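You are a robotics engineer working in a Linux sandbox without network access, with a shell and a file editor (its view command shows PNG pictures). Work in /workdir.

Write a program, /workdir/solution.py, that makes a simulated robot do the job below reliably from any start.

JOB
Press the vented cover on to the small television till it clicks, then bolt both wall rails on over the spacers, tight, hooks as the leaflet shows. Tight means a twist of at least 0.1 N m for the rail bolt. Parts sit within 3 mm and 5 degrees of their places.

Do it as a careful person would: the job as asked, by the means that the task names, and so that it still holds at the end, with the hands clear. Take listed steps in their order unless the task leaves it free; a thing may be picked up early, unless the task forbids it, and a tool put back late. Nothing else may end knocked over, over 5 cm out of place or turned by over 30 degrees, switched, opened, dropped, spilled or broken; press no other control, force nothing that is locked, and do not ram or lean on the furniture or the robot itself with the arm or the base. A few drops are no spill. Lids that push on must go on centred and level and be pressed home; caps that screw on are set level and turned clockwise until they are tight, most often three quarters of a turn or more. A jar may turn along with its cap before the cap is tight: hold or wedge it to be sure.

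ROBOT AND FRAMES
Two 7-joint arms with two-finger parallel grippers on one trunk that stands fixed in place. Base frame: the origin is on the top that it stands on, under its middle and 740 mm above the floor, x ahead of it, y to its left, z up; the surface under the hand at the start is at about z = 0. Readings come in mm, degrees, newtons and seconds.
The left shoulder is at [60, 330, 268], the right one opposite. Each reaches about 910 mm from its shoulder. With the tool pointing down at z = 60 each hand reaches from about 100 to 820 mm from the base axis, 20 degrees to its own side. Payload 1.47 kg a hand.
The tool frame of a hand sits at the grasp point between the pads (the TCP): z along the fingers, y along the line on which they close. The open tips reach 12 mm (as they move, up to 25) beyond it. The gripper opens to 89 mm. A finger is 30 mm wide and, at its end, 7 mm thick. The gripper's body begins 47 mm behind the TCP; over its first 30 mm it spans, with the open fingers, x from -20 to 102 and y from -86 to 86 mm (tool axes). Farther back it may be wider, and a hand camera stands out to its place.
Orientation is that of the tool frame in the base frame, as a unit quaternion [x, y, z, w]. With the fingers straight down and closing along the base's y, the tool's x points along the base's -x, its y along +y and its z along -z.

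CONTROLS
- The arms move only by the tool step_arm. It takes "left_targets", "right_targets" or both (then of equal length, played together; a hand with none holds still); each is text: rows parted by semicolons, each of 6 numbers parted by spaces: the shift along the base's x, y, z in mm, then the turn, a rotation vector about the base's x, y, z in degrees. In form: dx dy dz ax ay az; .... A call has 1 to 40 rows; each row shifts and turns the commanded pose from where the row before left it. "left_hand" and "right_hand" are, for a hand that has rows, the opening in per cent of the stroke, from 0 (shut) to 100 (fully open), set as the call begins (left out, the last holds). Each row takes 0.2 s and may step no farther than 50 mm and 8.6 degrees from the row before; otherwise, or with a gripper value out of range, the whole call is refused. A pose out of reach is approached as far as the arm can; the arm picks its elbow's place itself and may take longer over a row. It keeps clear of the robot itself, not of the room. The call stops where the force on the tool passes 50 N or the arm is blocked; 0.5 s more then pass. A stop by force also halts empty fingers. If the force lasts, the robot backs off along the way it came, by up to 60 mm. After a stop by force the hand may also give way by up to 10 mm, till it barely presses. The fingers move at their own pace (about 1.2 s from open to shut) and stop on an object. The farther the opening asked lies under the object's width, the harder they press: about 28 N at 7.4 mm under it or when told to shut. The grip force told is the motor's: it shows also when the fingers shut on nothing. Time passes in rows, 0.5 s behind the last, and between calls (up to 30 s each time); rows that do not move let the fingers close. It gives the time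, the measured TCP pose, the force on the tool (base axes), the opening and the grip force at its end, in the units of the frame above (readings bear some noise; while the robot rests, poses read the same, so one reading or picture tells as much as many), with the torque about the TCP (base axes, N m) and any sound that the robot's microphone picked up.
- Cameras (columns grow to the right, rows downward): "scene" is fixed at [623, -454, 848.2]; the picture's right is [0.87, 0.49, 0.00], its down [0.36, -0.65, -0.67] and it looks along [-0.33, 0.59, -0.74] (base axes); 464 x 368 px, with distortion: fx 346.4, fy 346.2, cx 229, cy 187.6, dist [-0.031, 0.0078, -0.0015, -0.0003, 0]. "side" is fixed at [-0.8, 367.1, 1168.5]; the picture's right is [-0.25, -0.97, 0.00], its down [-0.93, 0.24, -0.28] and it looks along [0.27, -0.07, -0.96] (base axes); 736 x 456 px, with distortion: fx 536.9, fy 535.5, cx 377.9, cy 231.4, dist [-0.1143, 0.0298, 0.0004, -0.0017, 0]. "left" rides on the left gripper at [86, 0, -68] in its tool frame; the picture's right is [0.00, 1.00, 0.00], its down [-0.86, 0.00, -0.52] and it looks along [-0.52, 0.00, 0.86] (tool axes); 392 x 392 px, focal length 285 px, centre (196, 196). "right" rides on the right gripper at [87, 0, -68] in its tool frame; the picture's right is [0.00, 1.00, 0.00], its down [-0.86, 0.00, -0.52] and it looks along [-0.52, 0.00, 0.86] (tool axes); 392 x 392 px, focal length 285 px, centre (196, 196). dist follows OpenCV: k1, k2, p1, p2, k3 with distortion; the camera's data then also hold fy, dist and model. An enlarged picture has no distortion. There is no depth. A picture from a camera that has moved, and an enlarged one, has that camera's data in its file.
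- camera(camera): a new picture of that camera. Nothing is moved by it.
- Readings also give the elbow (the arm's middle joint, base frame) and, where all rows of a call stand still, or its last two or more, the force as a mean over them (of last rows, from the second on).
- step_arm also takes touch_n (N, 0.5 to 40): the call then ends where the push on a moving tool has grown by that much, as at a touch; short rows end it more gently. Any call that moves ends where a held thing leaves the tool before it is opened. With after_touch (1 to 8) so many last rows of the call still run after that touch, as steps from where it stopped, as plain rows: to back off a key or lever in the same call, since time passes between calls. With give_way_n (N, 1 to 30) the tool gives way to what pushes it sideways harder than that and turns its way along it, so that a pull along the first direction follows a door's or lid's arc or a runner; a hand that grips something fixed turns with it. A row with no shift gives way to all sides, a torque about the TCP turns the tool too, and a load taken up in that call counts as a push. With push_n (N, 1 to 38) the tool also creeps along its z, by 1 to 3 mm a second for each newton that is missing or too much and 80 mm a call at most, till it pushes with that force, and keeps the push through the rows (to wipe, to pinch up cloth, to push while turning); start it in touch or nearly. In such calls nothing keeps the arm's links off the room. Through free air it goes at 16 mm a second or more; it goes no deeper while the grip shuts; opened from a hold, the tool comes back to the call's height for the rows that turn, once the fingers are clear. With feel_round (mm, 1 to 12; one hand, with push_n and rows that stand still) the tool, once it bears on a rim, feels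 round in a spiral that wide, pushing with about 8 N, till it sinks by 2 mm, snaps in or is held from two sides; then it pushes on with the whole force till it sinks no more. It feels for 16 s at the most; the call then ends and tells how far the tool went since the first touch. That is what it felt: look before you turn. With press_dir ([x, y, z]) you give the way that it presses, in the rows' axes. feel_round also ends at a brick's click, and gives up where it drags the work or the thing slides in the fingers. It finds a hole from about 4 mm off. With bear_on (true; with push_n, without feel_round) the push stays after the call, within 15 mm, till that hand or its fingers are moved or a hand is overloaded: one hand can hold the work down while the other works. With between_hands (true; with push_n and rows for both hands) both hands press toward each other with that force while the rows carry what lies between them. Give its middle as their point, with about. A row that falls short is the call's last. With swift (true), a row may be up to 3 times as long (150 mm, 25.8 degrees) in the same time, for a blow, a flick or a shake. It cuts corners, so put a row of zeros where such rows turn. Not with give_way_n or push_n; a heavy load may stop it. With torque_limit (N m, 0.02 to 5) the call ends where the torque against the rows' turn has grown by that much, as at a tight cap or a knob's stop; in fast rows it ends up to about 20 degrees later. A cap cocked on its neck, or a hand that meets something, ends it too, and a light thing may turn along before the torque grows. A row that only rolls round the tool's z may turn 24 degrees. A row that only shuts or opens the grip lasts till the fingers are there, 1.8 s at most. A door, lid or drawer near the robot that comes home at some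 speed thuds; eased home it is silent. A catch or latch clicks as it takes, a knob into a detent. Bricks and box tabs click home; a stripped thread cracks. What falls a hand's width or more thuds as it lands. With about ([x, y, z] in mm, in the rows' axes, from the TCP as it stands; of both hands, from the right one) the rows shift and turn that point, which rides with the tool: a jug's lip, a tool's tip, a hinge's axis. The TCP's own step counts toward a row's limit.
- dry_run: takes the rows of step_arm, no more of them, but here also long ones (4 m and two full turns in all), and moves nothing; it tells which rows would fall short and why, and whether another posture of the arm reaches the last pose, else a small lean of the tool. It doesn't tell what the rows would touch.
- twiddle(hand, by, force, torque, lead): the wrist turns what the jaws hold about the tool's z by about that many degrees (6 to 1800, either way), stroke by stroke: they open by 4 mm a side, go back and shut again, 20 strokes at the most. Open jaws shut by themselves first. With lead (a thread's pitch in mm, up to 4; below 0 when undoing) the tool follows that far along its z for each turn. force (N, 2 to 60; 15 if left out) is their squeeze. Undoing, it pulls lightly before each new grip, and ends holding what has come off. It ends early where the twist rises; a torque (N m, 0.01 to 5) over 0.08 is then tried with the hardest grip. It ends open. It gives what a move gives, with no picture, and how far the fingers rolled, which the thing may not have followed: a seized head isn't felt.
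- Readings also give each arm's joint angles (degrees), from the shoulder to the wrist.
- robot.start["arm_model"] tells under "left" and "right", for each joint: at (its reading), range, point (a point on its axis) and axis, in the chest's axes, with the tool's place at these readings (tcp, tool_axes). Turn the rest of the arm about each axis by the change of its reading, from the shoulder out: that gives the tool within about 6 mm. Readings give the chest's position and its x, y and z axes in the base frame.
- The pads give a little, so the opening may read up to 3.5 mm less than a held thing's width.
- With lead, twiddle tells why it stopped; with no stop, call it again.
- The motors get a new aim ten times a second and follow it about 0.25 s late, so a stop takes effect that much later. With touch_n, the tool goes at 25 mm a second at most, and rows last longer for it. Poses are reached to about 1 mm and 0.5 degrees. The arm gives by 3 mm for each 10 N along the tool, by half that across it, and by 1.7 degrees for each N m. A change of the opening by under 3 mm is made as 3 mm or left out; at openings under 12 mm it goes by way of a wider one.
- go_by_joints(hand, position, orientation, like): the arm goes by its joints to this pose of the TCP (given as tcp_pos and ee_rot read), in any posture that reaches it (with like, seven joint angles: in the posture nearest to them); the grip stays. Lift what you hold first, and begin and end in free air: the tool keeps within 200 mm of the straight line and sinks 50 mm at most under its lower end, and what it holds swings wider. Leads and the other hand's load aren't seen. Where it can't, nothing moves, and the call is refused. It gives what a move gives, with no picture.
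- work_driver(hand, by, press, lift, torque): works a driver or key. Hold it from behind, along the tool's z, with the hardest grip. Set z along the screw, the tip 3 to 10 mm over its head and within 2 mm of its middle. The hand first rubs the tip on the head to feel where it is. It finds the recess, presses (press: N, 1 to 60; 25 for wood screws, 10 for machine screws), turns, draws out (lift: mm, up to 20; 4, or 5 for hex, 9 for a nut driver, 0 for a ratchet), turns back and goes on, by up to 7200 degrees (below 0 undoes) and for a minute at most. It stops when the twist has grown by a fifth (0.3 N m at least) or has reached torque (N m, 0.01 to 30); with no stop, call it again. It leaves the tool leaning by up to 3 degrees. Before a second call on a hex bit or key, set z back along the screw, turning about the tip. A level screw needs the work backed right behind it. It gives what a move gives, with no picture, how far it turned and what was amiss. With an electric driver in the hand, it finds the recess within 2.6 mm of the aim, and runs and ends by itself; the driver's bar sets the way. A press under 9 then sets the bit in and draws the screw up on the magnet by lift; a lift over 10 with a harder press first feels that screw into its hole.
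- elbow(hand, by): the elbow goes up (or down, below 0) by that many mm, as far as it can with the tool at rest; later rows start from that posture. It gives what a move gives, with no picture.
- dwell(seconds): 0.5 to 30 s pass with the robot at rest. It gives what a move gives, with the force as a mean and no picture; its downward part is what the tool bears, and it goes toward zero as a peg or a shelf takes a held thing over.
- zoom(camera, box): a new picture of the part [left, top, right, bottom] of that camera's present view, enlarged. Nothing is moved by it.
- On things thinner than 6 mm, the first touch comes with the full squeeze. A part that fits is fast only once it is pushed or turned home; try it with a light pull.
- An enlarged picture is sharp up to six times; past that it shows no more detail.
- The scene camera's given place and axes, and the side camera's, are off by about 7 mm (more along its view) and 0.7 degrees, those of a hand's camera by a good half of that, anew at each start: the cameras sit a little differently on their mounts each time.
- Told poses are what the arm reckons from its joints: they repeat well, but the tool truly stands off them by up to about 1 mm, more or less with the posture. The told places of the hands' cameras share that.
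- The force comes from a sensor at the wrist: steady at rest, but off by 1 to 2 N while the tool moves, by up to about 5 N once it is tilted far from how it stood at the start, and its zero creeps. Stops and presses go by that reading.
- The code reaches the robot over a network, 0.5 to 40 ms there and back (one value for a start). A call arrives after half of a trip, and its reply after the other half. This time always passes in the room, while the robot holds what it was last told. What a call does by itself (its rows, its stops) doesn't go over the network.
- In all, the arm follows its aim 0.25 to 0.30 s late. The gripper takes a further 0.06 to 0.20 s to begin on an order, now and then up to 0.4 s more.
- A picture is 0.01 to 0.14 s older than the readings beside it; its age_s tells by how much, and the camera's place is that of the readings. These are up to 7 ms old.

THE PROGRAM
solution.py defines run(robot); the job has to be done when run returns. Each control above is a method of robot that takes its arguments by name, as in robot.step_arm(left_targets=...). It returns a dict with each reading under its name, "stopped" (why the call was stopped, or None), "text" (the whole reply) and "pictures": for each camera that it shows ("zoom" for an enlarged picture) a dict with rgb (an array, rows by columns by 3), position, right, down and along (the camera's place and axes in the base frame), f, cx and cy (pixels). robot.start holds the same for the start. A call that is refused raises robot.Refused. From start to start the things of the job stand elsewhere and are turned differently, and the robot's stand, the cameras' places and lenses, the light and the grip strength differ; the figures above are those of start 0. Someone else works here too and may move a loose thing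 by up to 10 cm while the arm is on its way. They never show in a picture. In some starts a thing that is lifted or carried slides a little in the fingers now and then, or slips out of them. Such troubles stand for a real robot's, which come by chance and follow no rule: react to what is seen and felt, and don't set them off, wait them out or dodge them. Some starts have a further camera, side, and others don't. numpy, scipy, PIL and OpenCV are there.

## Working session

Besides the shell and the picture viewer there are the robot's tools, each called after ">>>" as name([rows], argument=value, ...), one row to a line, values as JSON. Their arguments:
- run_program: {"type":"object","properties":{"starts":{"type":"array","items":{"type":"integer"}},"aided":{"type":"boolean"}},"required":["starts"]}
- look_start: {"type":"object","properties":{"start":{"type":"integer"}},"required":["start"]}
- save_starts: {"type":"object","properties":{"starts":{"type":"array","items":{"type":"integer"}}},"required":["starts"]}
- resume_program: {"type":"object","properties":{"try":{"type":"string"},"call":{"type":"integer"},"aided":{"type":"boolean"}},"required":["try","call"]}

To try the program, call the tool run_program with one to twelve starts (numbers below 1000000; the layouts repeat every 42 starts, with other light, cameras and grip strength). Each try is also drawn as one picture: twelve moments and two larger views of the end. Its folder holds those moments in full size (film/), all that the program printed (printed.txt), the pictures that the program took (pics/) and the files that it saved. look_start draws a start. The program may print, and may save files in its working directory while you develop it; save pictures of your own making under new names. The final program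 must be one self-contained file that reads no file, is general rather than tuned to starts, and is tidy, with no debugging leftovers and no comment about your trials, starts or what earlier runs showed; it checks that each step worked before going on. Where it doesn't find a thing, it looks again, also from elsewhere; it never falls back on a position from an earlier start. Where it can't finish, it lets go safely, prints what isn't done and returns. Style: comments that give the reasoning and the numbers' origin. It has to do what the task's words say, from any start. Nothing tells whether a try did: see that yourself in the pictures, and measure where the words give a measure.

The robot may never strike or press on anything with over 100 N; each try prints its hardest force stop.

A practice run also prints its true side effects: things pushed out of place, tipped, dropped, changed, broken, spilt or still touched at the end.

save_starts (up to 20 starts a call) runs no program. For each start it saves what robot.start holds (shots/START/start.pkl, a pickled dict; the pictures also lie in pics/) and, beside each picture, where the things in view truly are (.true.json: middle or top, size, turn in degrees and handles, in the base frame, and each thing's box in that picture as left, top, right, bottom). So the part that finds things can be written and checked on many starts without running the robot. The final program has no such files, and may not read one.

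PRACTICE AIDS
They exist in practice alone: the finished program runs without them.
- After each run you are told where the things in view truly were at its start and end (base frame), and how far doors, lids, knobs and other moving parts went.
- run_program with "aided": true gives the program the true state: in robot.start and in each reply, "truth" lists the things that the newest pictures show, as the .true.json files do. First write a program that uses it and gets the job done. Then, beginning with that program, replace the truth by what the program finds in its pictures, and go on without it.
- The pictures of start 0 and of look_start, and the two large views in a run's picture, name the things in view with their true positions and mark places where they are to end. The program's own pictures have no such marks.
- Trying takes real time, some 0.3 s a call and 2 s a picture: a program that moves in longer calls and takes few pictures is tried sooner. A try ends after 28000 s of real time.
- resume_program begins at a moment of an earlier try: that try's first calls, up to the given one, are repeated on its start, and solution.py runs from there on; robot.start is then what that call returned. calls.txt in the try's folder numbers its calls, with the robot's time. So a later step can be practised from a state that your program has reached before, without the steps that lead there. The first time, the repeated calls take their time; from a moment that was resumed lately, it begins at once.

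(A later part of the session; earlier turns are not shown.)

```bash
cd /workdir; cat src/p6_handle.py
```

```text
# -------------------------------------------------------------------------------- taking things

# How far back along the fingers the hand first looks at a part, and where it measures it again.
HOVER = {"cover": 150.0, "spacer": 90.0, "rail": 140.0, "bolt": 80.0, "driver": 110.0}
NEAR = {"cover": 40.0, "spacer": 30.0, "rail": 40.0, "bolt": 30.0, "driver": 80.0}
# How far over its place a part arrives: clear of all that can be on the set by then.
OVER_SEAT = {"cover": 55.0, "spacer": 50.0, "rail": 60.0, "bolt": 55.0, "driver": 30.0}
# For a look at a held part: the height on it to aim at, the width to take in, and the fit's grain.
IN_HAND = {"cover": (15, 400, 1.3), "spacer": (5, 44, 0.5), "rail": (15, 400, 1.3),
           "bolt": (11, 50, 0.5), "driver": (100, 60, 0.7)}


@dataclass
class Grasp:
    """A planned way to take a thing."""

    arm: Arm
    thing: Thing
    tool: Pose          # in the thing's frame
    width: float        # of the thing between the pads
    opening: float      # of the fingers on their way in
    q: np.ndarray       # the posture from which the hand goes in


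def grips(thing):
    """The ways to take a thing: (tool pose in its frame, width held, opening, cost).

    The fingers close level, but may lean about that line where the hand has no room upright.
    """
    pitches = [0] if thing.kind == "driver" else [0, 10, -10, 20, -20, 30, -30, 40, -40]
    # Turns of the hand, places in x and in y, width, opening, the height of the fingers' lowest
    # corner (as low as lets them stay clear of the cover or the rail at the part's seat) and cost.
    ways = {
        "cover": [((0, 180), [0], [0], 36, 54, 25.0, 0), ((90, 270), [5], [0], 70, 84, 25.0, 1)],
        "spacer": [(range(0, 360, 15), [0], [0], 16, 28, 6.0, 0)],
        # A rail that lies right beside something can still be taken by its other wall.
        "rail": [((0, 180), [0, -25, 25, -50], [0], 34, 42, 2.0, 0), ((0, 180), [0], [-16, 16], 2, 16, 5.0, 5)],
        "bolt": [(range(0, 360, 15), [0], [0], 11, 24, 18.5, 0)],
        # The red end of the direction bar, at +y, would hide the bit from the camera.
        "driver": [((0, 90, 180), [0], [0], 42, 64, 157.0, 0)],
    }[thing.kind]
    for yaws, xs, ys, width, opening, low, cost in ways:
        for yaw, x, y, pitch in product(yaws, xs, ys, pitches):
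            R = down(yaw, pitch)
            # A leaning pad is a V that points down, so hold a small part close to its corner.
            inset = max(4, 15 - abs(pitch) / 2) if thing.small else 15
            on_pad = [-np.sign(pitch) * (15 - inset), 0, finger_reach(width)]
            height = low + inset * abs(np.sin(np.radians(pitch)))
            awkward = abs(x) / 25 + abs(pitch) / 8 + (pitch < 0) * abs(pitch) / 25
            yield Pose([x, y, height] - R @ on_pad, R), width, opening, cost + awkward


def edge_grips(thing):
    """The ways to take a spacer or bolt from right beside something, with the hand leaning away.

    The part is held near the pads' upper corner, so that little of them sticks out behind it.
    Their lower corner is then 1.5 mm over the bench at least, but too low for the part's seat.
    """
    width, height = {"spacer": (16, 11.5), "bolt": (11, 24.0)}[thing.kind]
    for yaw, pitch in product(range(0, 360, 15), [15, -15, 25, -25, 33, -33, 45]):
        lean = np.radians(abs(pitch))
        inset = min(25, (height - 1.5 - 3 * np.cos(lean)) / np.sin(lean))
        on_pad = [-np.sign(pitch) * (15 - inset), 0, finger_reach(width) - 3]
        R = down(yaw, pitch)
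        yield Pose(height * UP - R @ on_pad, R), width, width + 10, abs(pitch) / 25


def righting_grips(thing):
    """The ways to take a toppled spacer or bolt such that a quarter turn of the hand stands it up.

    The hand lies nearly flat either when it takes the part or when it sets it down. The places
    given for a corner of the pads keep them 1.3 mm over the bench both times.
    """
    width, ways = {"spacer": (16, [(180, 70, 15, (6.7, 0, 29.5)), (0, -20, -15, (6.7, 0, 11.6))]),
                   "bolt": (11, [(180, 60, 15, (4.8, 0, 27.5)), (0, -20, -15, (4.2, 0, 22.0))])}[thing.kind]
    for rank, (yaw, pitch, corner, place) in enumerate(ways):
        R = down(yaw, pitch)
        yield Pose(place - R @ [corner, 0, finger_reach(width)], R), width, width + 14, rank


def lying_grips(thing):
    """The ways to take a toppled spacer or bolt only to lay it where there is room to stand it up."""
    width, thickest = {"spacer": (16, 7), "bolt": (11, 24)}[thing.kind]
    for yaw, pitch in product([0, 180], [0, 15, -15, 30, -30, 45]):
        R = down(yaw, pitch)
        on_pad = [-np.sign(pitch) * 12, 0, finger_reach(width)]
        tool = Pose([thickest, 0, 1.3 + 3 * abs(R[2, 0])] - R @ on_pad, R)
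        yield lying(thing.kind, 0).inverse() * tool, width, width + 10, 10 + abs(pitch) / 8


def held_as(kind, grip):
    """A part's pose in the tool frame; a round part's x is turned into the fingers' middle plane."""
    if kind not in ("spacer", "bolt"):
        return grip
    return grip * level(0, 0, 0, bearing(grip.R[1, :2] @ [[0, -1], [1, 0]]))


def seat_options(kind, seat):
    """The poses that will do for a part. Fingers that hold a bolt have to lie along the rail."""
    turns = {"spacer": range(0, 360, 30), "bolt": (0, 180), "driver": range(0, 360, 30)}.get(kind, (0,))
    return [seat * level(0, 0, 0, yaw) for yaw in turns]


def stack(poses):
    return np.array([pose.p for pose in poses]), np.array([pose.R for pose in poses])


def held_outline(kind, eye):
    """The edges of a part between the fingers that show from `eye`, in the part's frame."""
    toward = bearing(eye)
    near, far = (toward - 60, toward + 60), (toward + 120, toward + 240)
    if kind == "spacer":
        return np.r_[circle(8, 14 * UP, 0, 14, near), circle(8, 14 * UP, 0, 18, far),
                     circle(3.2, 14 * UP, 0, 20), circle(8, 0, 0, 18, near)]
    if kind == "bolt":
        return np.r_[circle(5.5, 22 * UP, 0, 12, near), circle(4.4, 26 * UP, 0, 24),
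                     circle(2.95, 1.1 * UP, 0, 20, (toward - 80, toward + 80))]
    if kind == "cover":
        return np.r_[pierced(cover_holes(0), eye, 2), oblong(0, 80, 85, 23, 0, 5)]
    if kind == "rail":
        return np.r_[pierced(rail_slots(0, 2), eye, 2), oblong(90, 10, 15, 26, 1)]
    # The lower edge of the driver's blue body; the bit itself mirrors whatever is round it.
    return moved(line([21, -13, 116.7], [21, 13, 116.7], 1, 16), level(0, 0, 0, 90 * round(toward / 90)))


class Handler(Scout):
    """Takes parts from the bench, carries them and puts them down."""

    def plan_grasp(self, thing, options, seats=()):
        """The best of these ways to take a thing, by an arm that can also bring it to all `seats`."""
        p, R = stack([thing.pose * option[0] for option in options])
        openings = np.array([option[2] for option in options])
        best = (np.inf, None)
        for arm in self.arms:
            if norm(thing.pose.p - arm.base) > 850:
                continue
            costs = np.array([option[3] for option in options]) + 0.7 * arm.parked
            for tried, tool in self.failures(thing):
                # Shun the spot where the fingers were, and more so the same hand within 25 degrees.
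                alike = (norm(p - tool.p) < 20) & (abs(R[:, :, 1] @ tool.R[:, 1]) > 0.9)
                costs += alike * (1 + 2 * (tried is arm) * ((R * tool.R).sum((1, 2)) > 2.8))
            hovers = np.zeros((len(options), 7))
            for opening in np.unique(openings):
                some = openings == opening
                hovers[some], cost = self.plan_approach(arm, thing, p[some], R[some], opening)
                costs[some] += cost
            onward = {}
            for i in np.argsort(costs):
                if costs[i] >= best[0]:
                    break
                tool, width, opening, _ = options[i]
                grip = held_as(thing.kind, tool.inverse())
                key = tuple(np.r_[grip.p, grip.R[0]].round(1))
                if key not in onward:
                    onward[key] = max((self.plan_seat(arm, thing, grip, width, seat)[2] for seat in seats), default=0)
                if costs[i] + onward[key] < best[0]:
                    best = (costs[i] + onward[key], Grasp(arm, thing, tool, width, opening, hovers[i]))
        return best[1]

    def plan_approach(self, arm, thing, p, R, opening):
        """For each tool pose at a thing: the posture to start from, and the cost of the way in."""
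        around = dict(opening=opening, ignore=[thing], snug=True)
        q, costs = arm.postures(p, R, **around)
        for back in np.array([0.3, 0.6, 1.0]) * HOVER[thing.kind]:
            live = np.flatnonzero(np.isfinite(costs))
            if len(live):
                q[live], reached = arm.chain.solve(p[live] - back * R[live, :, 2], R[live], q[live])
                costs[live[~reached | (arm.gaps(q[live], with_other=False, **around) < 6)]] = np.inf
        return q, costs + arm.chain.strain(q) / 2

    def plan_seat(self, arm, thing, grip, width, seat):
        """The best of a part's allowed poses in a seat: (that pose, the posture over it, cost)."""
        options = seat_options(thing.kind, seat)
        extra = np.zeros(len(options))
        if thing.kind == "driver":      # at full stretch the bit may lean a little toward the arm
            axis = np.cross(UP, arm.base - seat.p * [1, 1, 0])
            leans = [0, 1.5, 3]
            extra = np.repeat(leans, len(options))
            options = [Pose(o.p, spin(axis / norm(axis), lean) @ o.R) for lean in leans for o in options]
        p, R = stack([option * grip.inverse() for option in options])
        # A grasp is chosen to leave room at the seat, but once made is not given up for a millimetre.
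        clearance, least_gap = (4, 0) if arm.held else (0, 6)
        q, costs = arm.postures(p + clearance * UP, R, least_gap=least_gap, opening=width, ignore=[thing], snug=True)
        q, reached = arm.chain.solve(p + OVER_SEAT[thing.kind] * UP, R, q)
        costs = np.where(reached, costs + extra + arm.chain.strain(q) / 2 + abs(q - arm.q)[:, 6] / 400, np.inf)
        return options[costs.argmin()], q[costs.argmin()], costs.min()

    def measure(self, arm, thing):
        """Measure a thing on the bench from close by; False if it is not where it was."""
        if thing.kind == "driver":
            found = BenchView(arm.look(thing.pose([0, 0, 220]), 90), self.room).drivers()
            pose, agreement = (found[0].pose, 1) if found else (None, 0)
        elif thing.on_set:
            shot = arm.look(thing.middle(), 60 if thing.small else 260)
            found, agreement = refine_on_set([shot], thing, [3, 3, 0, 0, 0, 2], 0.8 if thing.small else 1.5)
            pose = found.pose
        else:
            view = BenchView(arm.look(thing.middle(), 60 if thing.small else 260), self.room)
            pose, agreement = view.refine(thing, 4 if thing.small else 6)
            if thing.kind == "cover":       # from close by its ends may be out of view, but not its holes
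                pose, _ = fit(view.shot, cover_holes(-1), pose, [6, 6, 0, 0, 0, 0], 1.3)
            note("bore", round(view.bore(replace(thing, pose=pose)), 2), round(agreement, 2))
            if view.bore(replace(thing, pose=pose)) < -0.5:      # it does not stand or lie as it seemed to
                agreement = 0
        note("measure", thing.kind, round(agreement, 2), None if pose is None else (pose.p - thing.pose.p).round(1))
        if agreement < 0.5 or norm(pose.p - thing.pose.p) > 6:
            return False
        thing.pose = pose
        return True

    def take(self, grasp):
        """Go to a thing, make sure of its place on the way down, grip it and lift it."""
        arm, thing, planned = grasp.arm, grasp.thing, grasp.thing.pose
        self.failed.append((thing.middle(), arm, planned * grasp.tool))
        self.go(arm, grasp.q)
        hover, self.lost_at = arm.aim, planned.p
        if thing.kind != "driver":
            self.scan(arm.picture([0, 0, PICTURE, PICTURE]))
        moved_by = norm(thing.pose(25 * np.eye(3)) - planned(25 * np.eye(3))).max()
        if thing not in self.room.things or moved_by > 8 or not self.measure(arm, thing):
            seen = thing.pose
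            if thing.small:
                self.scan(arm.look(thing.middle(), 80), close_up=True)
            if thing in self.room.things and thing.pose is seen is planned:
                self.room.things.remove(thing)
            raise Trouble(f"the {thing.kind} is not where it was")
        tool, near = thing.pose * grasp.tool, level(0, 0, -NEAR[thing.kind])
        if np.isinf(self.plan_approach(arm, thing, *stack([tool]), grasp.opening)[1][0]) or not arm.can_move(tool):
            raise Trouble(f"the hand has no room at the {thing.kind}")
        try:
            arm.move(tool * near, opening=grasp.opening)
            if not self.measure(arm, thing):
                raise Trouble(f"the {thing.kind} has been moved")
            tool = thing.pose * grasp.tool
            arm.settle(tool * near)
            self.close_on(arm, thing, Pose(tool.p + arm.aim.p - (tool * near).p, tool.R), grasp.width, grasp.opening)
        except Trouble:
            arm.move(arm.aim * level(0, 0, -NEAR[thing.kind]))
            arm.move(hover)
            if thing.kind != "driver":
                self.scan(arm.picture([0, 0, PICTURE, PICTURE]))
            raise
        self.failed.pop()
        arm.home, self.lost_at = thing.pose, None
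        note("grip", thing.kind, arm.side, arm.opening, (tool.p - arm.pose.p).round(1), round(180 - tool.tilt))
        arm.grip = held_as(thing.kind, Pose(arm.pose.p, tool.R).inverse() * thing.pose)
        arm.grip.p[1] = grasp.tool.inverse().p[1]       # the fingers have centred it
        if thing.kind not in ("cover", "rail") and not thing.toppled:
            self.measure_grip(arm, lifted=False)
        arm.move(arm.aim * level(0, 0, -HOVER[thing.kind]))
        self.measure_grip(arm)

    def close_on(self, arm, thing, tool, width, opening):
        """Feel the way to a tool pose and grip the thing that should be there."""
        arm.move(tool, touch_n=7)
        if norm(arm.pose.p - tool.p) > 3:
            raise Trouble(f"the fingers were held up on the way to the {thing.kind}")
        arm.set_opening(0)
        if not max(width - 4, SHUT) < arm.opening < width + 2:      # the pads give by up to 3.5 mm
            arm.set_opening(opening)
            raise Trouble(f"the {thing.kind} is not between the fingers")
        arm.held, arm.width, thing.fitted = thing, arm.opening, False

    def fetch(self, kind, seats):
        """Have a part of this kind in a hand that can bring it to all `seats`; gives that arm."""
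        for arm in self.arms:
            if arm.held:
                return arm
        if not self.loose(kind) or self.lost_at is not None and not self.has_all(kind):
            self.find_lost(kind)
        if not self.loose(kind):
            raise Missing(f"no {kind} is to be found")
        small = kind in ("spacer", "bolt")
        for second_look in (False, True):
            for thing in self.loose(kind) if second_look else ():
                with suppress(Trouble):     # from afar a part may seem toppled or hemmed in when it is not
                    arm = self.view(self.arms, thing.middle(), 260, pitches=(10, 25, -8, -20))
                    self.scan(arm.panorama())
                    if small:
                        self.scan(arm.look(thing.middle(), 80), close_up=True)
            for thing in self.loose(kind):
                if not (thing.toppled or small and len(self.failures(thing)) > 1):
                    if grasp := self.plan_grasp(thing, list(grips(thing)), seats):
                        self.take(grasp)
                        return grasp.arm
        for thing in self.loose(kind) if small else ():
            ways = (righting_grips, lying_grips) if thing.toppled else (edge_grips, grips)
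            if grasp := self.plan_grasp(thing, [option for way in ways for option in way(thing)]):
                self.take(grasp)
                self.set_down(grasp.arm)
                raise Trouble(f"a {kind} had first to be moved to a free spot")
        raise Trouble(f"no hand can take a {kind}")

    def check_hold(self, arm):
        """Notice a part that has left the fingers: they have then shut."""
        if arm.held and arm.opening < max(arm.width - 3, SHUT):
            thing, arm.held, self.lost_at = arm.held, None, arm.pose.p
            self.room.things.remove(thing)
            raise Trouble(f"the {thing.kind} slipped out of the fingers")

    def measure_grip(self, arm, lifted=True):
        """Look how a part sits in the fingers.

        Till it is lifted its height is known, and the picture tells how far along the pads it is.
        From then on it can slide down and tip. One picture cannot tell that from a slide along the
        pads, which its weight does not cause.
        """
        self.check_hold(arm)
        kind, load = arm.held.kind, arm.load
        height, width, grain = IN_HAND[kind]
        shot = arm.look(load(height * UP), width)
        if kind == "driver":
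            shot = shot.showing(150 + 80 * np.log((shot.rgb[..., 2] + 8) / (shot.rgb[..., 0] + 8)).clip(0, 1))
        # A frame in the middle of the pads with the part's z and the line on which they close.
        across, upward = np.array([0.0, 1, 0]), arm.grip.R[:, 2]
        pad = Pose([0, 0, 18], np.c_[np.cross(across, upward), across, upward])
        outline = moved(held_outline(kind, load.inverse()(shot.camera.p)), pad.inverse() * arm.grip)
        spans = [0, 0.5, 10, 0, 8, 0] if lifted else [2.5, 0.5, 0, 0, 0, 0]
        if kind == "driver":            # one edge tells one thing
            spans = [0, 0, 14, 0, 0, 0] if lifted else [3, 0, 0, 0, 0, 0]
        pose, agreement = fit(shot, outline, shot.tool * pad, spans, grain)
        if lifted:      # a glint can pass for an edge: a far-off fit has to be clearly the better one
            close_by = fit(shot, outline, shot.tool * pad, np.minimum(spans, grain), grain)
            pose, agreement = close_by if close_by[1] > agreement - 0.1 else (pose, agreement)
        change = (shot.tool * pad).inverse() * pose
        note("in hand", kind, int(lifted), change.p.round(1), round(turn_between(np.eye(3), change.R)[1], 1), round(agreement, 2))
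        # Less than three grains is no slide, but the error of this measurement.
        slid = norm(change(outline[:, :3]) - outline[:, :3]).mean() > 3 * grain
        if agreement > 0.5 and (slid or not lifted):
            arm.grip = pad * change * pad.inverse() * arm.grip
        peek(arm)

    def bring(self, arm, seat):
        """Carry what an arm holds to over its seat; gives the pose that it is to have there."""
        seat, q, cost = self.plan_seat(arm, arm.held, arm.grip, arm.width, seat)
        if np.isinf(cost):
            self.set_down(arm)
            raise Trouble("the part sat in the fingers so that it could not be brought to its place")
        self.go(arm, q)
        self.measure_grip(arm)
        return seat

    def hold_at(self, arm, seat, height, within=0.4):
        arm.settle((seat * arm.grip.inverse()).shifted(height * UP), within)
        self.check_hold(arm)

    def lower(self, arm, seat, stride, force):
        """Lower the held part till it touches; gives how far over its seat it still is."""
        arm.rise(seat.p[2] - arm.load.p[2] - 1.5, stride=stride, touch_n=force)
        self.check_hold(arm)
        return arm.load.p[2] - seat.p[2]

    def let_go(self, arm, pose, opening, height):
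        """Leave the held thing at `pose` and draw the hand straight up; gives where the hand was."""
        tool = arm.pose
        arm.held.pose, arm.held = pose, None
        arm.set_opening(opening)
        arm.rise(height, stride=20)
        arm.aim = arm.pose
        return tool

    def resting_places(self, arm):
        """Poses in which the held thing could be left, the best first.

        That is where it was taken from, but for a small part a free spot: upright if the grip
        allows it, else lying such that it can then be stood up.
        """
        thing = arm.held
        if not thing.small:
            yield arm.home
            return
        spots = arm.home.p * [1, 1, 0] + np.column_stack(grid(*[range(-400, 401, 50)] * 2, [0]))
        room = np.minimum(prism_gaps(spots, self.room.prisms([thing])),
                          prism_gaps(spots, arm.column() + arm.other.column()) - 55)
        usable = self.room.on_bench(spots, 80) & (spots[:, 0] > 100) & (room > 45)
        spots = spots[usable][np.argsort((norm(spots - arm.home.p) - 2 * room.clip(0, 120))[usable])]
        yield from (level(*spot) for spot in spots[:16])
        for spot in spots[:6] if thing.toppled else ():
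            for yaw in range(0, 360, 45):
                place = level(*spot) * lying(thing.kind, yaw)
                if self.plan_grasp(replace(thing, pose=place), list(righting_grips(thing))):
                    yield place

    def set_down(self, arm):
        """Put the held thing on the bench, or the driver into its block."""
        thing, opening = arm.held, arm.width + 12
        spins = range(0, 360, 30) if thing.small else [0]
        for rest in self.resting_places(arm):
            places = [rest * level(0, 0, 0, yaw) for yaw in spins if rest.tilt < 20 or yaw % 180 == 0]
            q, costs = self.plan_approach(arm, thing, *stack([place * arm.grip.inverse() for place in places]), opening)
            if np.isfinite(costs.min()):
                break
        else:
            raise Trouble(f"the {thing.kind} cannot be set down")
        place = places[costs.argmin()]
        self.go(arm, q[costs.argmin()])
        self.measure_grip(arm)
        if thing.kind == "driver":
            rest = self.sheathe(arm, place)
        else:
            self.hold_at(arm, place, 15, within=2)
            self.lower(arm, place, 1, 2.5)
        thing.certain, thing.on_set = False, thing.on_set and not thing.small
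        tool = self.let_go(arm, rest, opening, NEAR[thing.kind] + 20)
        if not thing.small:     # another grip may do better than the one given up
            self.failed.append((thing.middle(), arm, tool))

    def sheathe(self, arm, home):
        """Put the driver's bit into the hole in its block, which is 4.8 mm in radius and 64 deep."""
        mouth = home([0, 0, 64])
        for reach in (5, 50):
            hole = find_ring(arm.look(mouth, 30 + 2 * reach), mouth, 4.8, 0, reach)
            note("hole", None if hole is None else (hole - mouth).round(1))
            if hole is not None:
                break
        else:
            raise Trouble("the hole in the driver's block was not found")
        home = home.shifted(hole - mouth)
        self.hold_at(arm, home, 70, within=0.6)
        if self.lower(arm, home, 4, 5) > 6:     # the tip or the bit's shoulder is on the rim
            arm.press(5, feel_round=4)
            self.lower(arm, home, 4, 8)
        note("home", arm.load.p[2] - home.p[2])
        if arm.load.p[2] - home.p[2] > 6:
            raise Trouble("the driver does not go into its block")
        return home
```

```bash
cd /workdir; cat src/p7_job.py
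```

```text
# -------------------------------------------------------------------------------------- the job

# Height of each part's underside in its place; a bolt first rests on its thread, 5 mm short of tight.
SEAT = {"cover": 36.5, "spacer": BOSS_TOP, "rail": 69.0, "bolt": 54.0}
ATTEMPTS = 8            # for each step: enough for three different grips


def hears(reply, *sounds):
    return any(line.startswith("heard") and sound in line for line in reply["text"].splitlines() for sound in sounds)


class Job(Handler):
    """The steps of the job. Each checks its own result and raises Trouble if that is not right."""

    def seat(self, kind, *bosses):
        """The pose of a part in its place, midway between these bosses."""
        return self.room.tv * Pose(BOSSES[list(bosses)].mean(0) + SEAT[kind] * UP)

    def uncover(self, arm, boss):
        """Move the hand that is over a boss so that its camera can see the mark there."""
        eye = arm.camera().p - self.mark(boss)
        aside = norm(eye[:2])
        if aside < 45:      # a leaning hand has its camera right over what it holds
            arm.move(arm.aim.shifted(20 * np.cross(arm.aim.R[:, 1], UP)))
        elif self.stages[boss] == "rail" and eye[2] < 1.3 * aside:      # the hook is in the way
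            arm.rise(1.3 * aside - eye[2])

    def sight(self, arm, boss, reach=6.0):
        """The level shift from where the mark at a boss ought to be to where this camera sees it.

        The arm's errors differ with its posture, so each place is measured from right over it.
        """
        place = self.find_mark(arm, boss, reach=reach)
        if place is None:
            raise Shifted("the television is not where it was")
        return place - self.mark(boss)

    def fit_cover(self):
        seat = self.seat("cover", 0, 1, 2, 3)
        arm = self.fetch("cover", [seat])
        self.bring(arm, seat)
        self.hold_at(arm, seat, 14)
        self.lower(arm, seat, 2, 6)
        note("cover touch", round(arm.load.p[2] - seat.p[2], 1))
        # Push fits take up to 24 N. If 35 do nothing, the cover rests on something: feel for its seat.
        snapped = any(hears(arm.press(force, **options), "snap", "click")
                      for force, options in ((10, {}), (30, {}), (35, {}), (8, {"feel_round": 4}), (35, {})))
        note("cover", round(arm.load.p[2] - seat.p[2], 1), snapped, arm.read("ft_force"))
        self.check_hold(arm)
        if not snapped:
            arm.rise(10, stride=3)      # the arm's give under that push
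            arm.aim = arm.pose
            if not arm.rise(10, stride=1, touch_n=8)["stopped"]:    # it came along with a light pull
                raise Shifted("the cover did not snap on")
        arm.held.fitted = True
        self.let_go(arm, seat, arm.width + 14, 60)

    def fit_spacer(self, boss):
        arm = self.fetch("spacer", [self.seat("spacer", boss)])
        seat = self.bring(arm, self.seat("spacer", boss))
        # Its well in the cover is 4.5 mm deep. Fingers that land first would feel like the rim.
        if arm.fingertips() - arm.load.p[2] < 4:
            self.set_down(arm)
            raise Trouble("the spacer had slid too far up the fingers")
        self.uncover(arm, boss)
        seat = seat.shifted(self.sight(arm, boss))
        self.hold_at(arm, seat, 12)
        height = self.lower(arm, seat, 1, 3)
        note("spacer touch", round(height, 1))
        if height > 2.7:    # on the rim
            arm.press(6, feel_round=3)
            self.check_hold(arm)
            note("spacer felt", round(arm.load.p[2] - seat.p[2], 1))
            if arm.load.p[2] - seat.p[2] > 2.7:
                raise Trouble("the spacer does not go into its well")
        thing, width = arm.held, arm.width
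        thing.fitted = True
        tool = self.let_go(arm, seat, 26, 40)
        top = self.find_mark(arm, boss, "spacer")
        if top is None or norm((top - seat.p)[:2]) > 2.2:   # one that stands 4.5 mm high shows 2.7 mm off
            self.close_on(arm, thing, tool, width, 26)
            raise Shifted("the spacer does not sit in its well")
        self.stages[boss] = "spacer"
        # Pressing and feeling can shift the set a little; the four spacers tell where it now is.
        self.tops[boss] = self.room.tv.inverse()(top)
        if all(stage == "spacer" for stage in self.stages):
            self.room.tv = self.room.tv * match(BOSSES, self.tops)

    def fit_rail(self, *bosses):
        seat = self.seat("rail", *bosses)
        arm = self.fetch("rail", [seat])
        self.bring(arm, seat)
        # Held 45 mm aside, the rail leaves the spacer under the camera in view.
        aside = seat.R[:, 1] * (45 + abs(arm.grip.p[1])) * np.sign(seat.inverse()(arm.base)[1])
        self.hold_at(arm, seat.shifted(aside), OVER_SEAT["rail"], within=2)
        aim = seat.shifted(self.sight(arm, min(bosses, key=lambda b: norm(self.mark(b) - arm.camera().p))))
        self.hold_at(arm, aim, OVER_SEAT["rail"], within=2)
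        self.hold_at(arm, aim, 14)
        thing, width, opening = arm.held, arm.width, max(arm.width + 8, 16)
        for _ in range(4):
            self.lower(arm, aim, 1, 3)
            note("rail touch", round(arm.load.p[2] - aim.p[2], 1))
            thing.fitted = True
            tool = self.let_go(arm, seat, opening, 90)
            error = self.rail_error(arm, bosses)
            # The bolts will pull the rail into line, but along it their slots leave 3 mm of play.
            note("rail error", error and (error.p[:2].round(1), round(error.yaw, 2)))
            if error and abs(error.p[0]) < 1.4 and abs(error.p[1]) + abs(error.R[1, 0]) * 50 < 1.1:
                for boss in bosses:
                    self.stages[boss] = "rail"
                return
            arm.move(tool.shifted(20 * UP))
            self.close_on(arm, thing, tool, width, opening)
            if error is None:
                raise Shifted("the rail's slots are not over the spacers")
            aim = level(*arm.load.p[:2], seat.p[2], arm.load.yaw) * error.inverse()
            arm.rise(4, stride=2)
            self.hold_at(arm, aim, 4, within=0.25)
        raise Trouble("the rail does not stay in its place")

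    def rail_error(self, arm, bosses):
        """A rail's pose as counted from the bores of its two spacers, or None where they do not show."""
        offsets = []
        for boss in bosses:
            place = Pose(self.mark(boss, "rail"), self.room.tv.R)
            found = find_slot(arm.look(place.p, 36), place)
            if not found:
                return None
            offsets.append(np.subtract(*found) @ place.R)
        ends = BOSSES[list(bosses)] * [1, 0, 0]
        return match(ends, ends + offsets)

    def fit_bolt(self, boss):
        arm = self.fetch("bolt", [self.seat("bolt", boss)])
        seat = self.bring(arm, self.seat("bolt", boss))
        place = Pose(self.mark(boss), self.room.tv.R)
        self.uncover(arm, boss)
        found = find_slot(arm.look(place.p, 36), place)
        if not found:
            raise Shifted("the slot for the bolt is not where it was")
        slot, bore = found
        seat = seat.shifted(bore - place.p)
        # The slot is only 1 mm wider than the bolt: go in at its middle and draw the rail into line.
        self.hold_at(arm, seat.shifted(0.7 * ((slot - bore) @ place.R[:, 1]) * place.R[:, 1]), 21)
        height = self.lower(arm, seat, 1, 2.5)
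        note("bolt touch", round(height, 1), (bore - place.p)[:2].round(1))
        # The spacer stops it at 15, the rail's floor at 17. Under 11 it is in the bore, and only the
        # fingers have landed: it drops once let go.
        if 11 < height < 16:
            self.hold_at(arm, seat, height + 0.5, within=0.3)
            height = self.lower(arm, seat, 1, 2.5)
            note("bolt touch 2", round(height, 1))
        if height > 11:
            arm.press(4, feel_round=3)
            self.check_hold(arm)
            note("bolt felt", round(arm.load.p[2] - seat.p[2], 1))
            if arm.load.p[2] - seat.p[2] > 11:
                raise Trouble("the bolt does not go into its hole")
        # Opened by 3 mm, the fingers are still 1 mm clear of the rail's walls.
        thing = arm.held
        thing.fitted = True
        self.let_go(arm, seat, 14, 40)
        if self.find_mark(arm, boss, "bolt") is None:
            with suppress(Trouble):     # a glint may hide its head, so look from elsewhere too
                self.view([arm], self.mark(boss), 220, pitches=(25, 10))
            if self.find_mark(arm, boss, "bolt") is None:
                self.room.things.remove(thing)
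                self.lost_at = seat.p
                raise Trouble("the bolt is not in its hole")
        self.stages[boss] = "bolt"

    def tighten(self, boss):
        heads = [self.room.tv * Pose(place + MARKS["bolt"][0] * UP) for place in BOSSES]
        arm = self.fetch("driver", heads)
        head = self.bring(arm, heads[boss])
        head = head.shifted(self.sight(arm, boss, reach=12))
        self.hold_at(arm, head, 6, within=0.7)
        # The bolt needs about five turns. The driver's clutch then slips, far over the 0.1 N m asked
        # for, with the bit 2.7 mm in the head.
        reply = self.link("work_driver", hand=arm.side, by=3600, press=12, lift=4)
        arm.aim = arm.pose
        tool, depth = arm.pose, MARKS["tight"][0] - arm.load.p[2]
        note("drive", round(head.tilt, 1), round(depth, 1), (arm.load.p - head.p)[:2].round(1), arm.read("wrist_torque"), [l for l in reply["text"].split("\n") if l.startswith(("heard", "stopped"))])
        arm.move(arm.aim * level(0, 0, -7), stride=0.7)     # eased out: a jerk can drag the set along
        arm.rise(OVER_SEAT["driver"], stride=10)
        arm.aim = arm.pose
        self.measure_grip(arm)      # the driver may have slid in the fingers on its way down
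        depth = max(depth, MARKS["tight"][0] - (tool * arm.grip).p[2])
        # On a loose bolt the depth would be -2.3. Two degrees of rock in the fingers look like 3 mm.
        if "twist has grown" not in reply["text"] or depth < -1:
            raise Trouble("the bolt was not driven home")
        self.stages[boss] = "tight"

    def put_driver_back(self):
        for arm in self.arms:
            if arm.held:
                self.set_down(arm)

    def persist(self, step, *arguments):
        """Try a step till it works, with a fresh look or a fresh grip after each failure."""
        reason = None
        for attempt in range(ATTEMPTS):
            try:
                return step(*arguments)
            except Exception as trouble:    # also a fit that fails on a useless picture
                if isinstance(trouble, Missing) and isinstance(reason, Missing):
                    raise
                reason = trouble
                note("TROUBLE", step.__name__, arguments, trouble if isinstance(trouble, Trouble) else "CRASH " + traceback.format_exc()[-600:])
                peek(None)
            with suppress(Trouble):
                self.back_off()
            with suppress(Exception):
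                if isinstance(reason, Shifted):
                    self.find_tv_again()
                for arm in self.arms:
                    if arm.held and attempt % 3 == 2:
                        self.set_down(arm)
        raise reason

    def back_off(self):
        """Draw the hands up from the work."""
        for arm in self.arms:
            lowest = arm.load.p[2] if arm.held else arm.fingertips()
            if lowest < 110:
                arm.rise(8, stride=2)
                arm.rise(110 - lowest, stride=15)
                arm.aim = arm.pose
            self.check_hold(arm)

    def prepare(self):
        for arm in self.arms:       # clear of the driver and the leaflet, wherever they are
            arm.rise(max(1.0, 330 - arm.pose.p[2]))
        self.find_tv()
        for arm in self.arms:
            self.calibrate(arm)

    def find_parts(self):
        self.survey(NEEDED)
        if not self.has_all("driver"):      # it stands so high that no hand may go low till it is found
            raise Missing("the electric driver was not found")
        self.room.surveyed = True

    def run(self):
        steps = [("find the television", self.prepare), ("find the parts", self.find_parts),
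                 ("press the cover on", self.fit_cover)]
        steps += [(f"set spacer {i + 1}", self.fit_spacer, i) for i in range(4)]
        steps += [("lay the left rail", self.fit_rail, 2, 3), ("lay the right rail", self.fit_rail, 0, 1)]
        steps += [(f"put in bolt {i + 1}", self.fit_bolt, i) for i in range(4)]
        steps += [(f"tighten bolt {i + 1}", self.tighten, i) for i in range(4)]
        steps += [("put the driver back", self.put_driver_back)]
        try:
            while steps:
                self.persist(*steps[0][1:])
                steps.pop(0)
            print("Done: the cover is on and both rails are bolted tight.")
        except Exception as trouble:        # whatever it was, the hands still have to come clear
            print(f"Stopped, as {trouble}. Not done:", ", ".join(name for name, *_ in steps))
        for arm in self.arms:
            if arm.held:
                with suppress(Exception):
                    self.set_down(arm)
            with suppress(Trouble):
                arm.park()


def run(robot):
    Job(robot).run()
```

View /workdir/runs/039_start301/film.png

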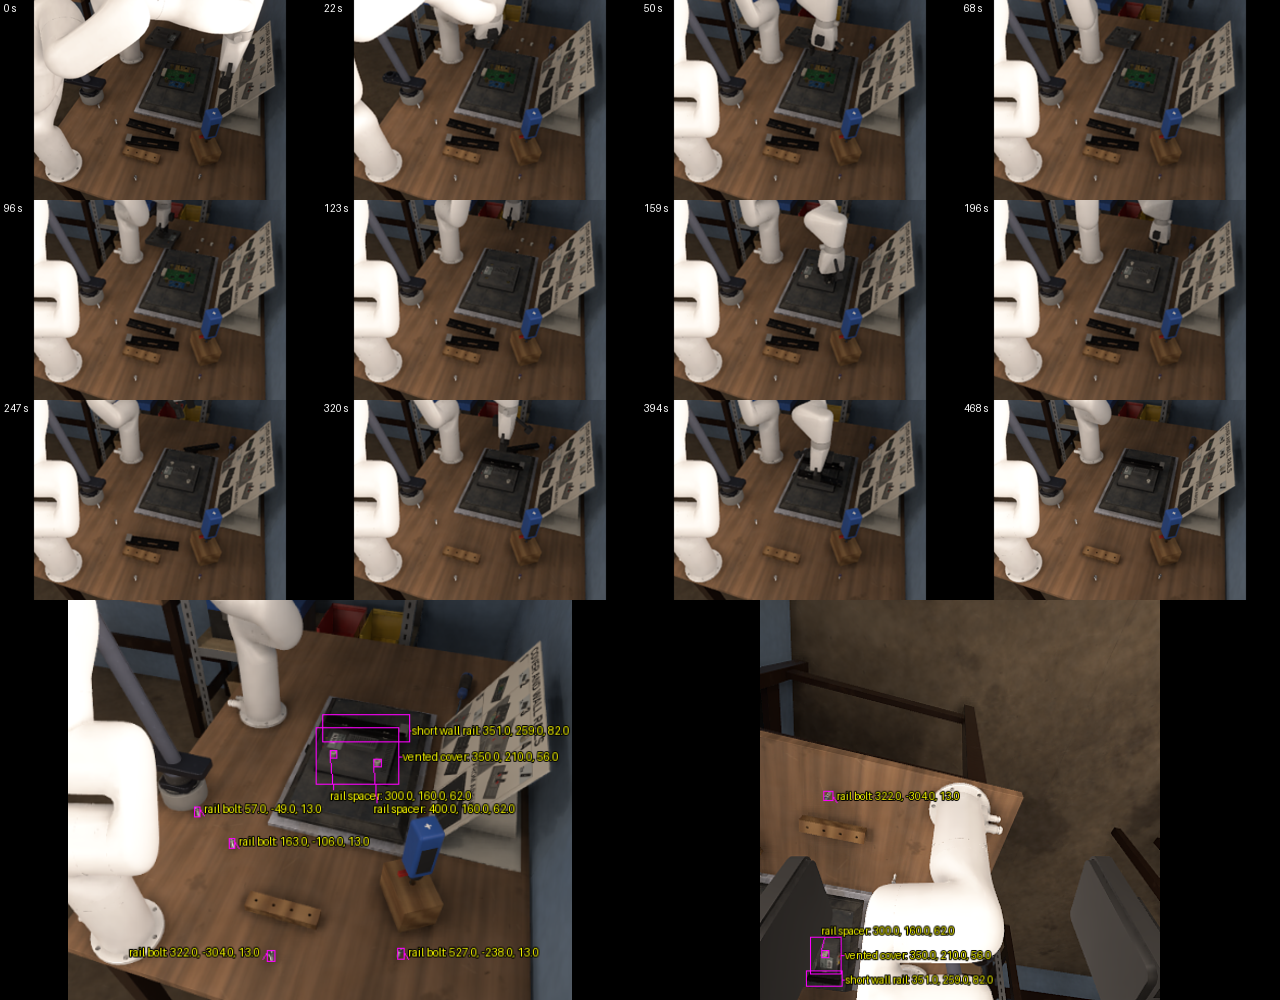

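```bash
cd /workdir; ls runs/039_start301/pics | grep png | tail -60 | tr '\n' ' '; ls runs/039_start301/pics | wc -l; sed -n 225,312p runs/039_start301/calls.txt | awk '{printf "%s:%s:%s ", $1,$2,$4}'; cat src/p5_scout.py
```

```text
256_zoom.png 257_zoom.png 258_zoom.png 259_zoom.png 262_zoom.png 263_zoom.png 266_zoom.png 276_zoom.png 278_zoom.png 280_zoom.png 287_zoom.png 288_zoom.png 290_zoom.png 291_zoom.png 294_zoom.png 297_zoom.png 299_zoom.png 300_zoom.png 303_zoom.png 306_zoom.png 308_zoom.png 309_zoom.png 313_zoom.png 316_zoom.png 318_zoom.png 319_zoom.png 322_zoom.png 325_zoom.png 327_zoom.png 328_zoom.png 331_zoom.png 335_zoom.png 338_zoom.png 341_zoom.png 342_zoom.png 345_zoom.png 351_zoom.png 353_zoom.png 355_zoom.png 361_zoom.png 373_zoom.png 374_zoom.png 375_zoom.png 376_zoom.png 377_zoom.png 378_zoom.png 379_zoom.png 380_zoom.png 387_zoom.png 389_zoom.png 398_zoom.png 410_zoom.png 411_zoom.png 412_zoom.png 413_zoom.png 414_zoom.png 415_zoom.png 416_zoom.png 417_zoom.png 422_zoom.png 298
225:284.3:zoom 226:284.4:zoom 227:284.4:zoom 228:290.1:go_by_joints 229:291.5:go_by_joints 230:291.6:zoom 231:292.6:zoom 232:292.7:dry_run 233:294.1:step_arm 234:294.1:zoom 235:295.2:step_arm 236:296.2:step_arm 237:297.1:step_arm 238:298.1:step_arm 239:299.2:step_arm 240:302.3:step_arm 241:303.5:step_arm 242:305.2:step_arm 243:305.3:zoom 244:308.5:go_by_joints 245:308.5:zoom 246:309.7:step_arm 247:309.8:zoom 248:310.9:step_arm 249:312.1:step_arm 250:316.1:step_arm 251:317.8:step_arm 252:319.5:step_arm 253:319.6:zoom 254:319.6:zoom 255:321.5:go_by_joints 256:321.6:zoom 257:322.6:zoom 258:322.7:dry_run 259:324.1:step_arm 260:324.1:zoom 261:325.3:step_arm 262:326.4:step_arm 263:326.5:zoom 264:328.5:go_by_joints 265:328.5:zoom 266:329.6:zoom 267:329.7:dry_run 268:331.1:step_arm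 269:331.1:zoom 270:332.3:step_arm 271:333.4:step_arm 272:333.5:zoom 273:335.6:go_by_joints 274:335.6:zoom 275:336.6:zoom 276:336.7:dry_run 277:338.1:step_arm 278:338.1:zoom 279:339.3:step_arm 280:340.4:step_arm 281:340.5:zoom 282:342.8:go_by_joints 283:342.9:zoom 284:343.9:zoom 285:344.0:dry_run 286:345.3:step_arm 287:345.4:zoom 288:346.6:step_arm 289:347.7:step_arm 290:347.8:zoom 291:349.9:go_by_joints 292:349.9:zoom 293:350.9:zoom 294:350.9:dry_run 295:352.3:step_arm 296:352.3:zoom 297:353.5:step_arm 298:354.7:step_arm 299:354.7:zoom 300:358.2:go_by_joints 301:360.5:go_by_joints 302:360.5:zoom 303:364.0:go_by_joints 304:366.4:go_by_joints 305:366.4:zoom 306:367.4:zoom 307:367.5:dry_run 308:368.9:step_arm 309:368.9:zoom 310:369.9:step_arm 311:372.2:step_arm 312:373.9:step_arm # -------------------------------------------------------------------------------- looking round

NEEDED = {"cover": 1, "spacer": 4, "rail": 2, "bolt": 4, "driver": 1}
# What shows from above at a boss as the work goes on is always a light ring or spot:
# (height, inner radius, outer radius). Of a spacer under a rail only a patch shows in the slot.
MARKS = {"boss": (BOSS_TOP, 2.6, 8.25), "spacer": (69.0, 3.2, 8.0), "rail": (69.0, 0, 5.5),
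         "bolt": (80.0, 0, 5.5), "tight": (75.0, 0, 5.5)}


class Scout:
    """Finds the set and the parts, and keeps the picture of the room up to date."""

    def __init__(self, robot):
        self.link, self.room = Link(robot), Room()
        self.arms = [Arm(self.link, side, self.room) for side in ("right", "left")]
        self.arms[0].other, self.arms[1].other = self.arms[::-1]
        self.stages = ["boss"] * 4      # how far the work is at each boss
        self.tops = BOSSES.copy()       # where each spacer was seen on the set
        self.lost_at = None             # where a part was last missed
        self.failed = []                # (place, arm, tool pose) of grasps that did not work

    def go(self, arm, q):
        arm.other.park()
        arm.travel(q)

    def view(self, arms, target, distance, turns=range(0, 360, 30), pitches=(20, 0)):
        """Point a camera at a place; `turns` count from the line from the arm's base to it."""
        options = []
        for arm in arms:
            turn, pitch = grid(turns, pitches)
            q, costs = arm.postures(*viewpoints(target, distance, bearing(target - arm.base) + turn, pitch))
            costs += abs(pitch - pitches[0]) / 20 + abs(q - arm.q).max(1) / 200 + 2 * arm.parked
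            options += [(cost, arm, posture) for cost, posture in zip(costs, q) if np.isfinite(cost)]
        for _, arm, q in sorted(options, key=lambda option: option[0])[:3]:
            with suppress(Trouble):
                self.go(arm, q)
                return arm
        raise Trouble("no camera can be brought there")

    def find_tv(self):
        """Find the set by its circuit board and bosses, from high over the bench."""
        arm = self.arms[0]
        for y in (0, -150, 120, -60):
            with suppress(Trouble):
                self.view([arm], np.array([350.0, y, 0]), 640, (150, 180, 210), (31, 20))
            board = find_board(arm.picture([0, 0, PICTURE, PICTURE]))
            if board is not None:
                frame = level(*board[:2], BOSS_TOP)
                scores, places = ring_scores(arm.look(frame.p, 230), frame, 110, *MARKS["boss"][1:])
                # The set lies as in the leaflet's view from above, its foot toward the robot.
                square, score = find_square([scores] * 4, places, range(-30, 31))
                if score > 0.4:
                    self.room.tv = square * level(0, 0, -BOSS_TOP)
                    arm.other.parked = False
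                    return
        raise Trouble("the television was not found")

    def calibrate(self, arm):
        """Look at the bosses from all round: the camera's true mounting makes the views agree."""
        top, shots = self.room.tv([0, 0, BOSS_TOP]), []
        # Turning the hand shows the mount's shift; changing slant and distance tells it from its tilt.
        for turn, pitch, distance, aside in [
                (330, 25, 250, 60), (280, 0, 190, 0), (240, 20, 280, -80), (180, -12, 200, 0),
                (180, 10, 260, 80), (130, 25, 200, 0), (90, -5, 260, -70), (30, 15, 200, 0)]:
            target = top + spin(UP, bearing(top - arm.base) + turn) @ [0, aside, 0]
            with suppress(Trouble):
                self.view([arm], target, distance, [turn], (pitch, pitch / 2, 0))
                shots.append(arm.look(top, 190))
        for rough in (True, False):
            sightings = []
            for shot in shots:
                square = self.room.tv * level(0, 0, BOSS_TOP)
                if rough:   # the mount is least sure along the view, which changes the square's size
                    maps = [ring_scores(shot, square.shifted(z * UP), 90, *MARKS["boss"][1:])
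                            for z in range(-18, 19, 6)]
                    square, _ = max((find_square([scores] * 4, places, range(-3, 4)) for scores, places in maps),
                                    key=lambda result: result[1])
                for i, boss in enumerate(BOSSES):
                    reach = 3.5 if rough else 1.5
                    pose, agreement = fit(shot, BOSS, square * Pose(boss), [reach, reach, 0, 0, 0, 0], 1.0)
                    if agreement > 0.6:
                        sightings.append((shot, i, shot.project(pose.p)))
            if len(sightings) < 14:     # of 32; fewer cannot be trusted to fix ten unknowns
                raise Trouble(f"the {arm.side} camera does not see the bosses")
            arm.camera_error, self.room.tv, spread = calibrate(sightings, self.room.tv)
        note("cal", arm.side, len(sightings), round(spread, 2), "err", arm.camera_error.round(3).tolist(), "tv", np.r_[self.room.tv.p, self.room.tv.yaw].round(2).tolist())
        if spread > 1.0:    # more than the error of the arm's told poses
            raise Trouble(f"the {arm.side} camera's views do not agree")

    def mark(self, boss, stage=None):
        """Where the mark at a boss ought to be."""
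        return self.room.tv(BOSSES[boss] + MARKS[stage or self.stages[boss]][0] * UP)

    def find_mark(self, arm, boss, stage=None, reach=4.0):
        """Where it is, as this arm's camera sees it from here; None if it is not within reach."""
        stage = stage or self.stages[boss]
        place = self.mark(boss, stage)
        shot = arm.look(place, 26 + 2 * reach)
        if stage == "rail":
            found = (find_slot(shot, Pose(place, self.room.tv.R)) or (None, None))[1]
        else:
            found = find_ring(shot, place, *MARKS[stage][1:], reach)
        note("mark", boss, stage, None if found is None else (found - place)[:2].round(1))
        return found

    def find_tv_again(self):
        """Measure the set anew after it has been shifted; what is fitted to it has gone along."""
        old = self.room.tv
        for distance, half in ((300, 90), (480, 180)):
            arm = self.view([a for a in self.arms if not a.held], old([0, 0, 70]), distance, pitches=(31, 20))
            shot = arm.panorama()
            maps = [ring_scores(shot, old * level(0, 0, height), half, inner, outer)
                    for height, inner, outer in map(MARKS.get, self.stages)]
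            square, _ = find_square([scores for scores, _ in maps], maps[0][1], np.arange(-20, 20, 0.5))
            self.room.tv = level(*square.p[:2], 0, square.yaw)
            seen = [(boss, place) for boss in range(4) if (place := self.find_mark(arm, boss)) is not None]
            note("again", len(seen), (self.room.tv.p - old.p).round(1), round(self.room.tv.yaw - old.yaw, 1))
            if len(seen) >= 3:
                self.room.tv = match(BOSSES[[boss for boss, _ in seen]], np.array([place for _, place in seen]))
                for thing in self.room.things:
                    if thing.fitted:
                        thing.pose = self.room.tv * old.inverse() * thing.pose
                return
            self.room.tv = old
        raise Trouble("the television was not found again")

    def failures(self, thing):
        return [(arm, tool) for place, arm, tool in self.failed if norm(place - thing.middle()) < 15]

    def loose(self, kind):
        """The things of a kind that are on the bench, those that gave the least trouble first."""
        held = [arm.held for arm in self.arms]
        things = [t for t in self.room.things if t.kind == kind and not t.fitted and t not in held]
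        return sorted(things, key=lambda thing: len(self.failures(thing)))

    def scan(self, shot, close_up=False):
        """Bring the list of things up to date with a picture of the bench."""
        view, things = BenchView(shot, self.room), self.room.things
        fixed = [arm.held for arm in self.arms] + [t for t in things if t.fitted]
        things[:] = [t for t in things if t in fixed or not view.is_gone(t)]
        for new in view.things():
            new.certain = close_up
            near = 16 if new.small else 25
            same = [t for t in things if t not in fixed and t.kind != "tool block"
                    and (t.kind == "driver") == (new.kind == "driver")
                    and norm((t.middle() - new.middle())[:2]) < (near if t.kind == new.kind else 12)]
            if new.kind == "other":
                known = [p for t in things for p in t.prisms()]
                if not known or prism_gaps(new.pose.p, known) > 8:
                    things.append(new)
            elif same:
                old = same[0]
                if old.on_set:
                    continue
                # From afar or aslant a part that stands can seem to lie.
                doubtful = new.toppled and not old.toppled and old.kind != "other"
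                votes = new.votes + old.votes * np.sign(old.pose.R[:, 0] @ new.pose.R[:, 0])
                old.votes = abs(votes)
                settled = old.certain and norm((old.middle() - new.middle())[:2]) < 5
                if votes >= 0 and (close_up or not (doubtful or settled)):
                    old.kind, old.pose, old.shape, old.certain = new.kind, new.pose, new.shape, close_up
            else:
                if new.kind in ("driver", "cover", "bolt block"):      # there is but one
                    gone = (new.kind, "tool block") if new.kind == "driver" else (new.kind,)
                    things[:] = [t for t in things if t.kind not in gone or t in fixed]
                things.append(new)
                if new.kind == "driver":
                    things.append(Thing("tool block", new.pose * level(0, 0, -6)))
        return view

    def has_all(self, *kinds):
        return all(sum(thing.kind == kind for thing in self.room.things) >= NEEDED[kind] for kind in kinds)

    def survey(self, kinds, near=None, looks=14):
        """Look over the bench, each time at what is least seen, till no part of these kinds is missing."""
        tv = self.room.tv
        cells = tv(np.column_stack(grid(range(-360, 360, 24), range(-600, 601, 24), [0.0])))
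        standing = self.room.furniture() + self.arms[0].column() + self.arms[1].column()
        cells = cells[self.room.on_bench(cells) & (prism_gaps(cells + UP, standing) > 0)]
        weights = np.ones(len(cells)) if near is None else 0.03 + np.exp(-norm((cells - near)[:, :2]) / 90)
        lookouts = []
        for arm in self.arms:
            x, y, turn, height, pitch = grid(range(160, 560, 120), range(-420, 421, 140),
                                             (90, 180, 270), (400, 540), (31, 12))
            targets = np.c_[x, tv.p[1] + y, 0 * x]
            p, R = viewpoints(targets, height, bearing(targets - arm.base) + turn, pitch)
            q, costs = arm.postures(p, R, [0])
            for i in np.flatnonzero(costs < 3):
                u, v, depth = arm.camera(Pose(p[i], R[i])).inverse()(cells).T
                u, v = abs(u / depth), v / depth    # the view spans 0.69; the fingers hide its lower corners
                lookouts.append((arm, q[i], costs[i], (u < 0.6) & (abs(v) < 0.6) & ((v < 0.15) | (u < 0.3))))
        for _ in range(looks):
            if self.has_all(*kinds):
                return
            gains = [weights[seen].sum() / (1 + 0.1 * cost + 0.5 * arm.parked + abs(q - arm.q).max() / 1000)
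                     for arm, q, cost, seen in lookouts]
            arm, q, _, seen = lookouts.pop(int(np.argmax(gains)))
            with suppress(Trouble):
                self.go(arm, q)
                view = self.scan(arm.panorama())
                bare = view.shot.sample(view.shot.project(cells[None]), view.strange)[0] < 0.5
                weights[seen] *= np.where(bare[seen], 0.15, 0.5)
                note("survey", arm.side, arm.pose.p.round(), {k: len(self.loose(k)) for k in (*NEEDED, "bolt block", "other")})

    def search_set(self, kind, near):
        """Look for a part on the set and its mat, where its colour does not tell it."""
        place = self.room.tv(np.clip(self.room.tv.inverse()(near), [-110, -200, 35], [110, 200, 35]))
        arm = self.view(self.arms, place, 400, pitches=(31, 25))
        shots = [arm.panorama()]
        for side in (-1, 1):
            with suppress(Trouble):
                shots.append(self.view([arm], place, 330, side * np.arange(60, 180, 30), (0, 10)).panorama())
        known = [thing for thing in self.room.things if thing.kind == kind]
        if len(shots) > 1 and (thing := find_fallen([blanked(shot, known) for shot in shots], kind, place)):
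            self.room.things.append(thing)

    def find_lost(self, kind):
        """Look for a missing part, first where it was last had and then everywhere."""
        near = self.room.tv.p if self.lost_at is None else self.lost_at
        self.survey([kind], near, looks=1)
        for place in (near, self.room.tv([0, 120, 0]), self.room.tv([0, -120, 0])):
            if not self.has_all(kind) and kind != "driver" and norm((place - self.room.tv.p)[:2]) < 380:
                with suppress(Trouble):
                    self.search_set(kind, place)
            self.survey([kind], near, looks=5)
```

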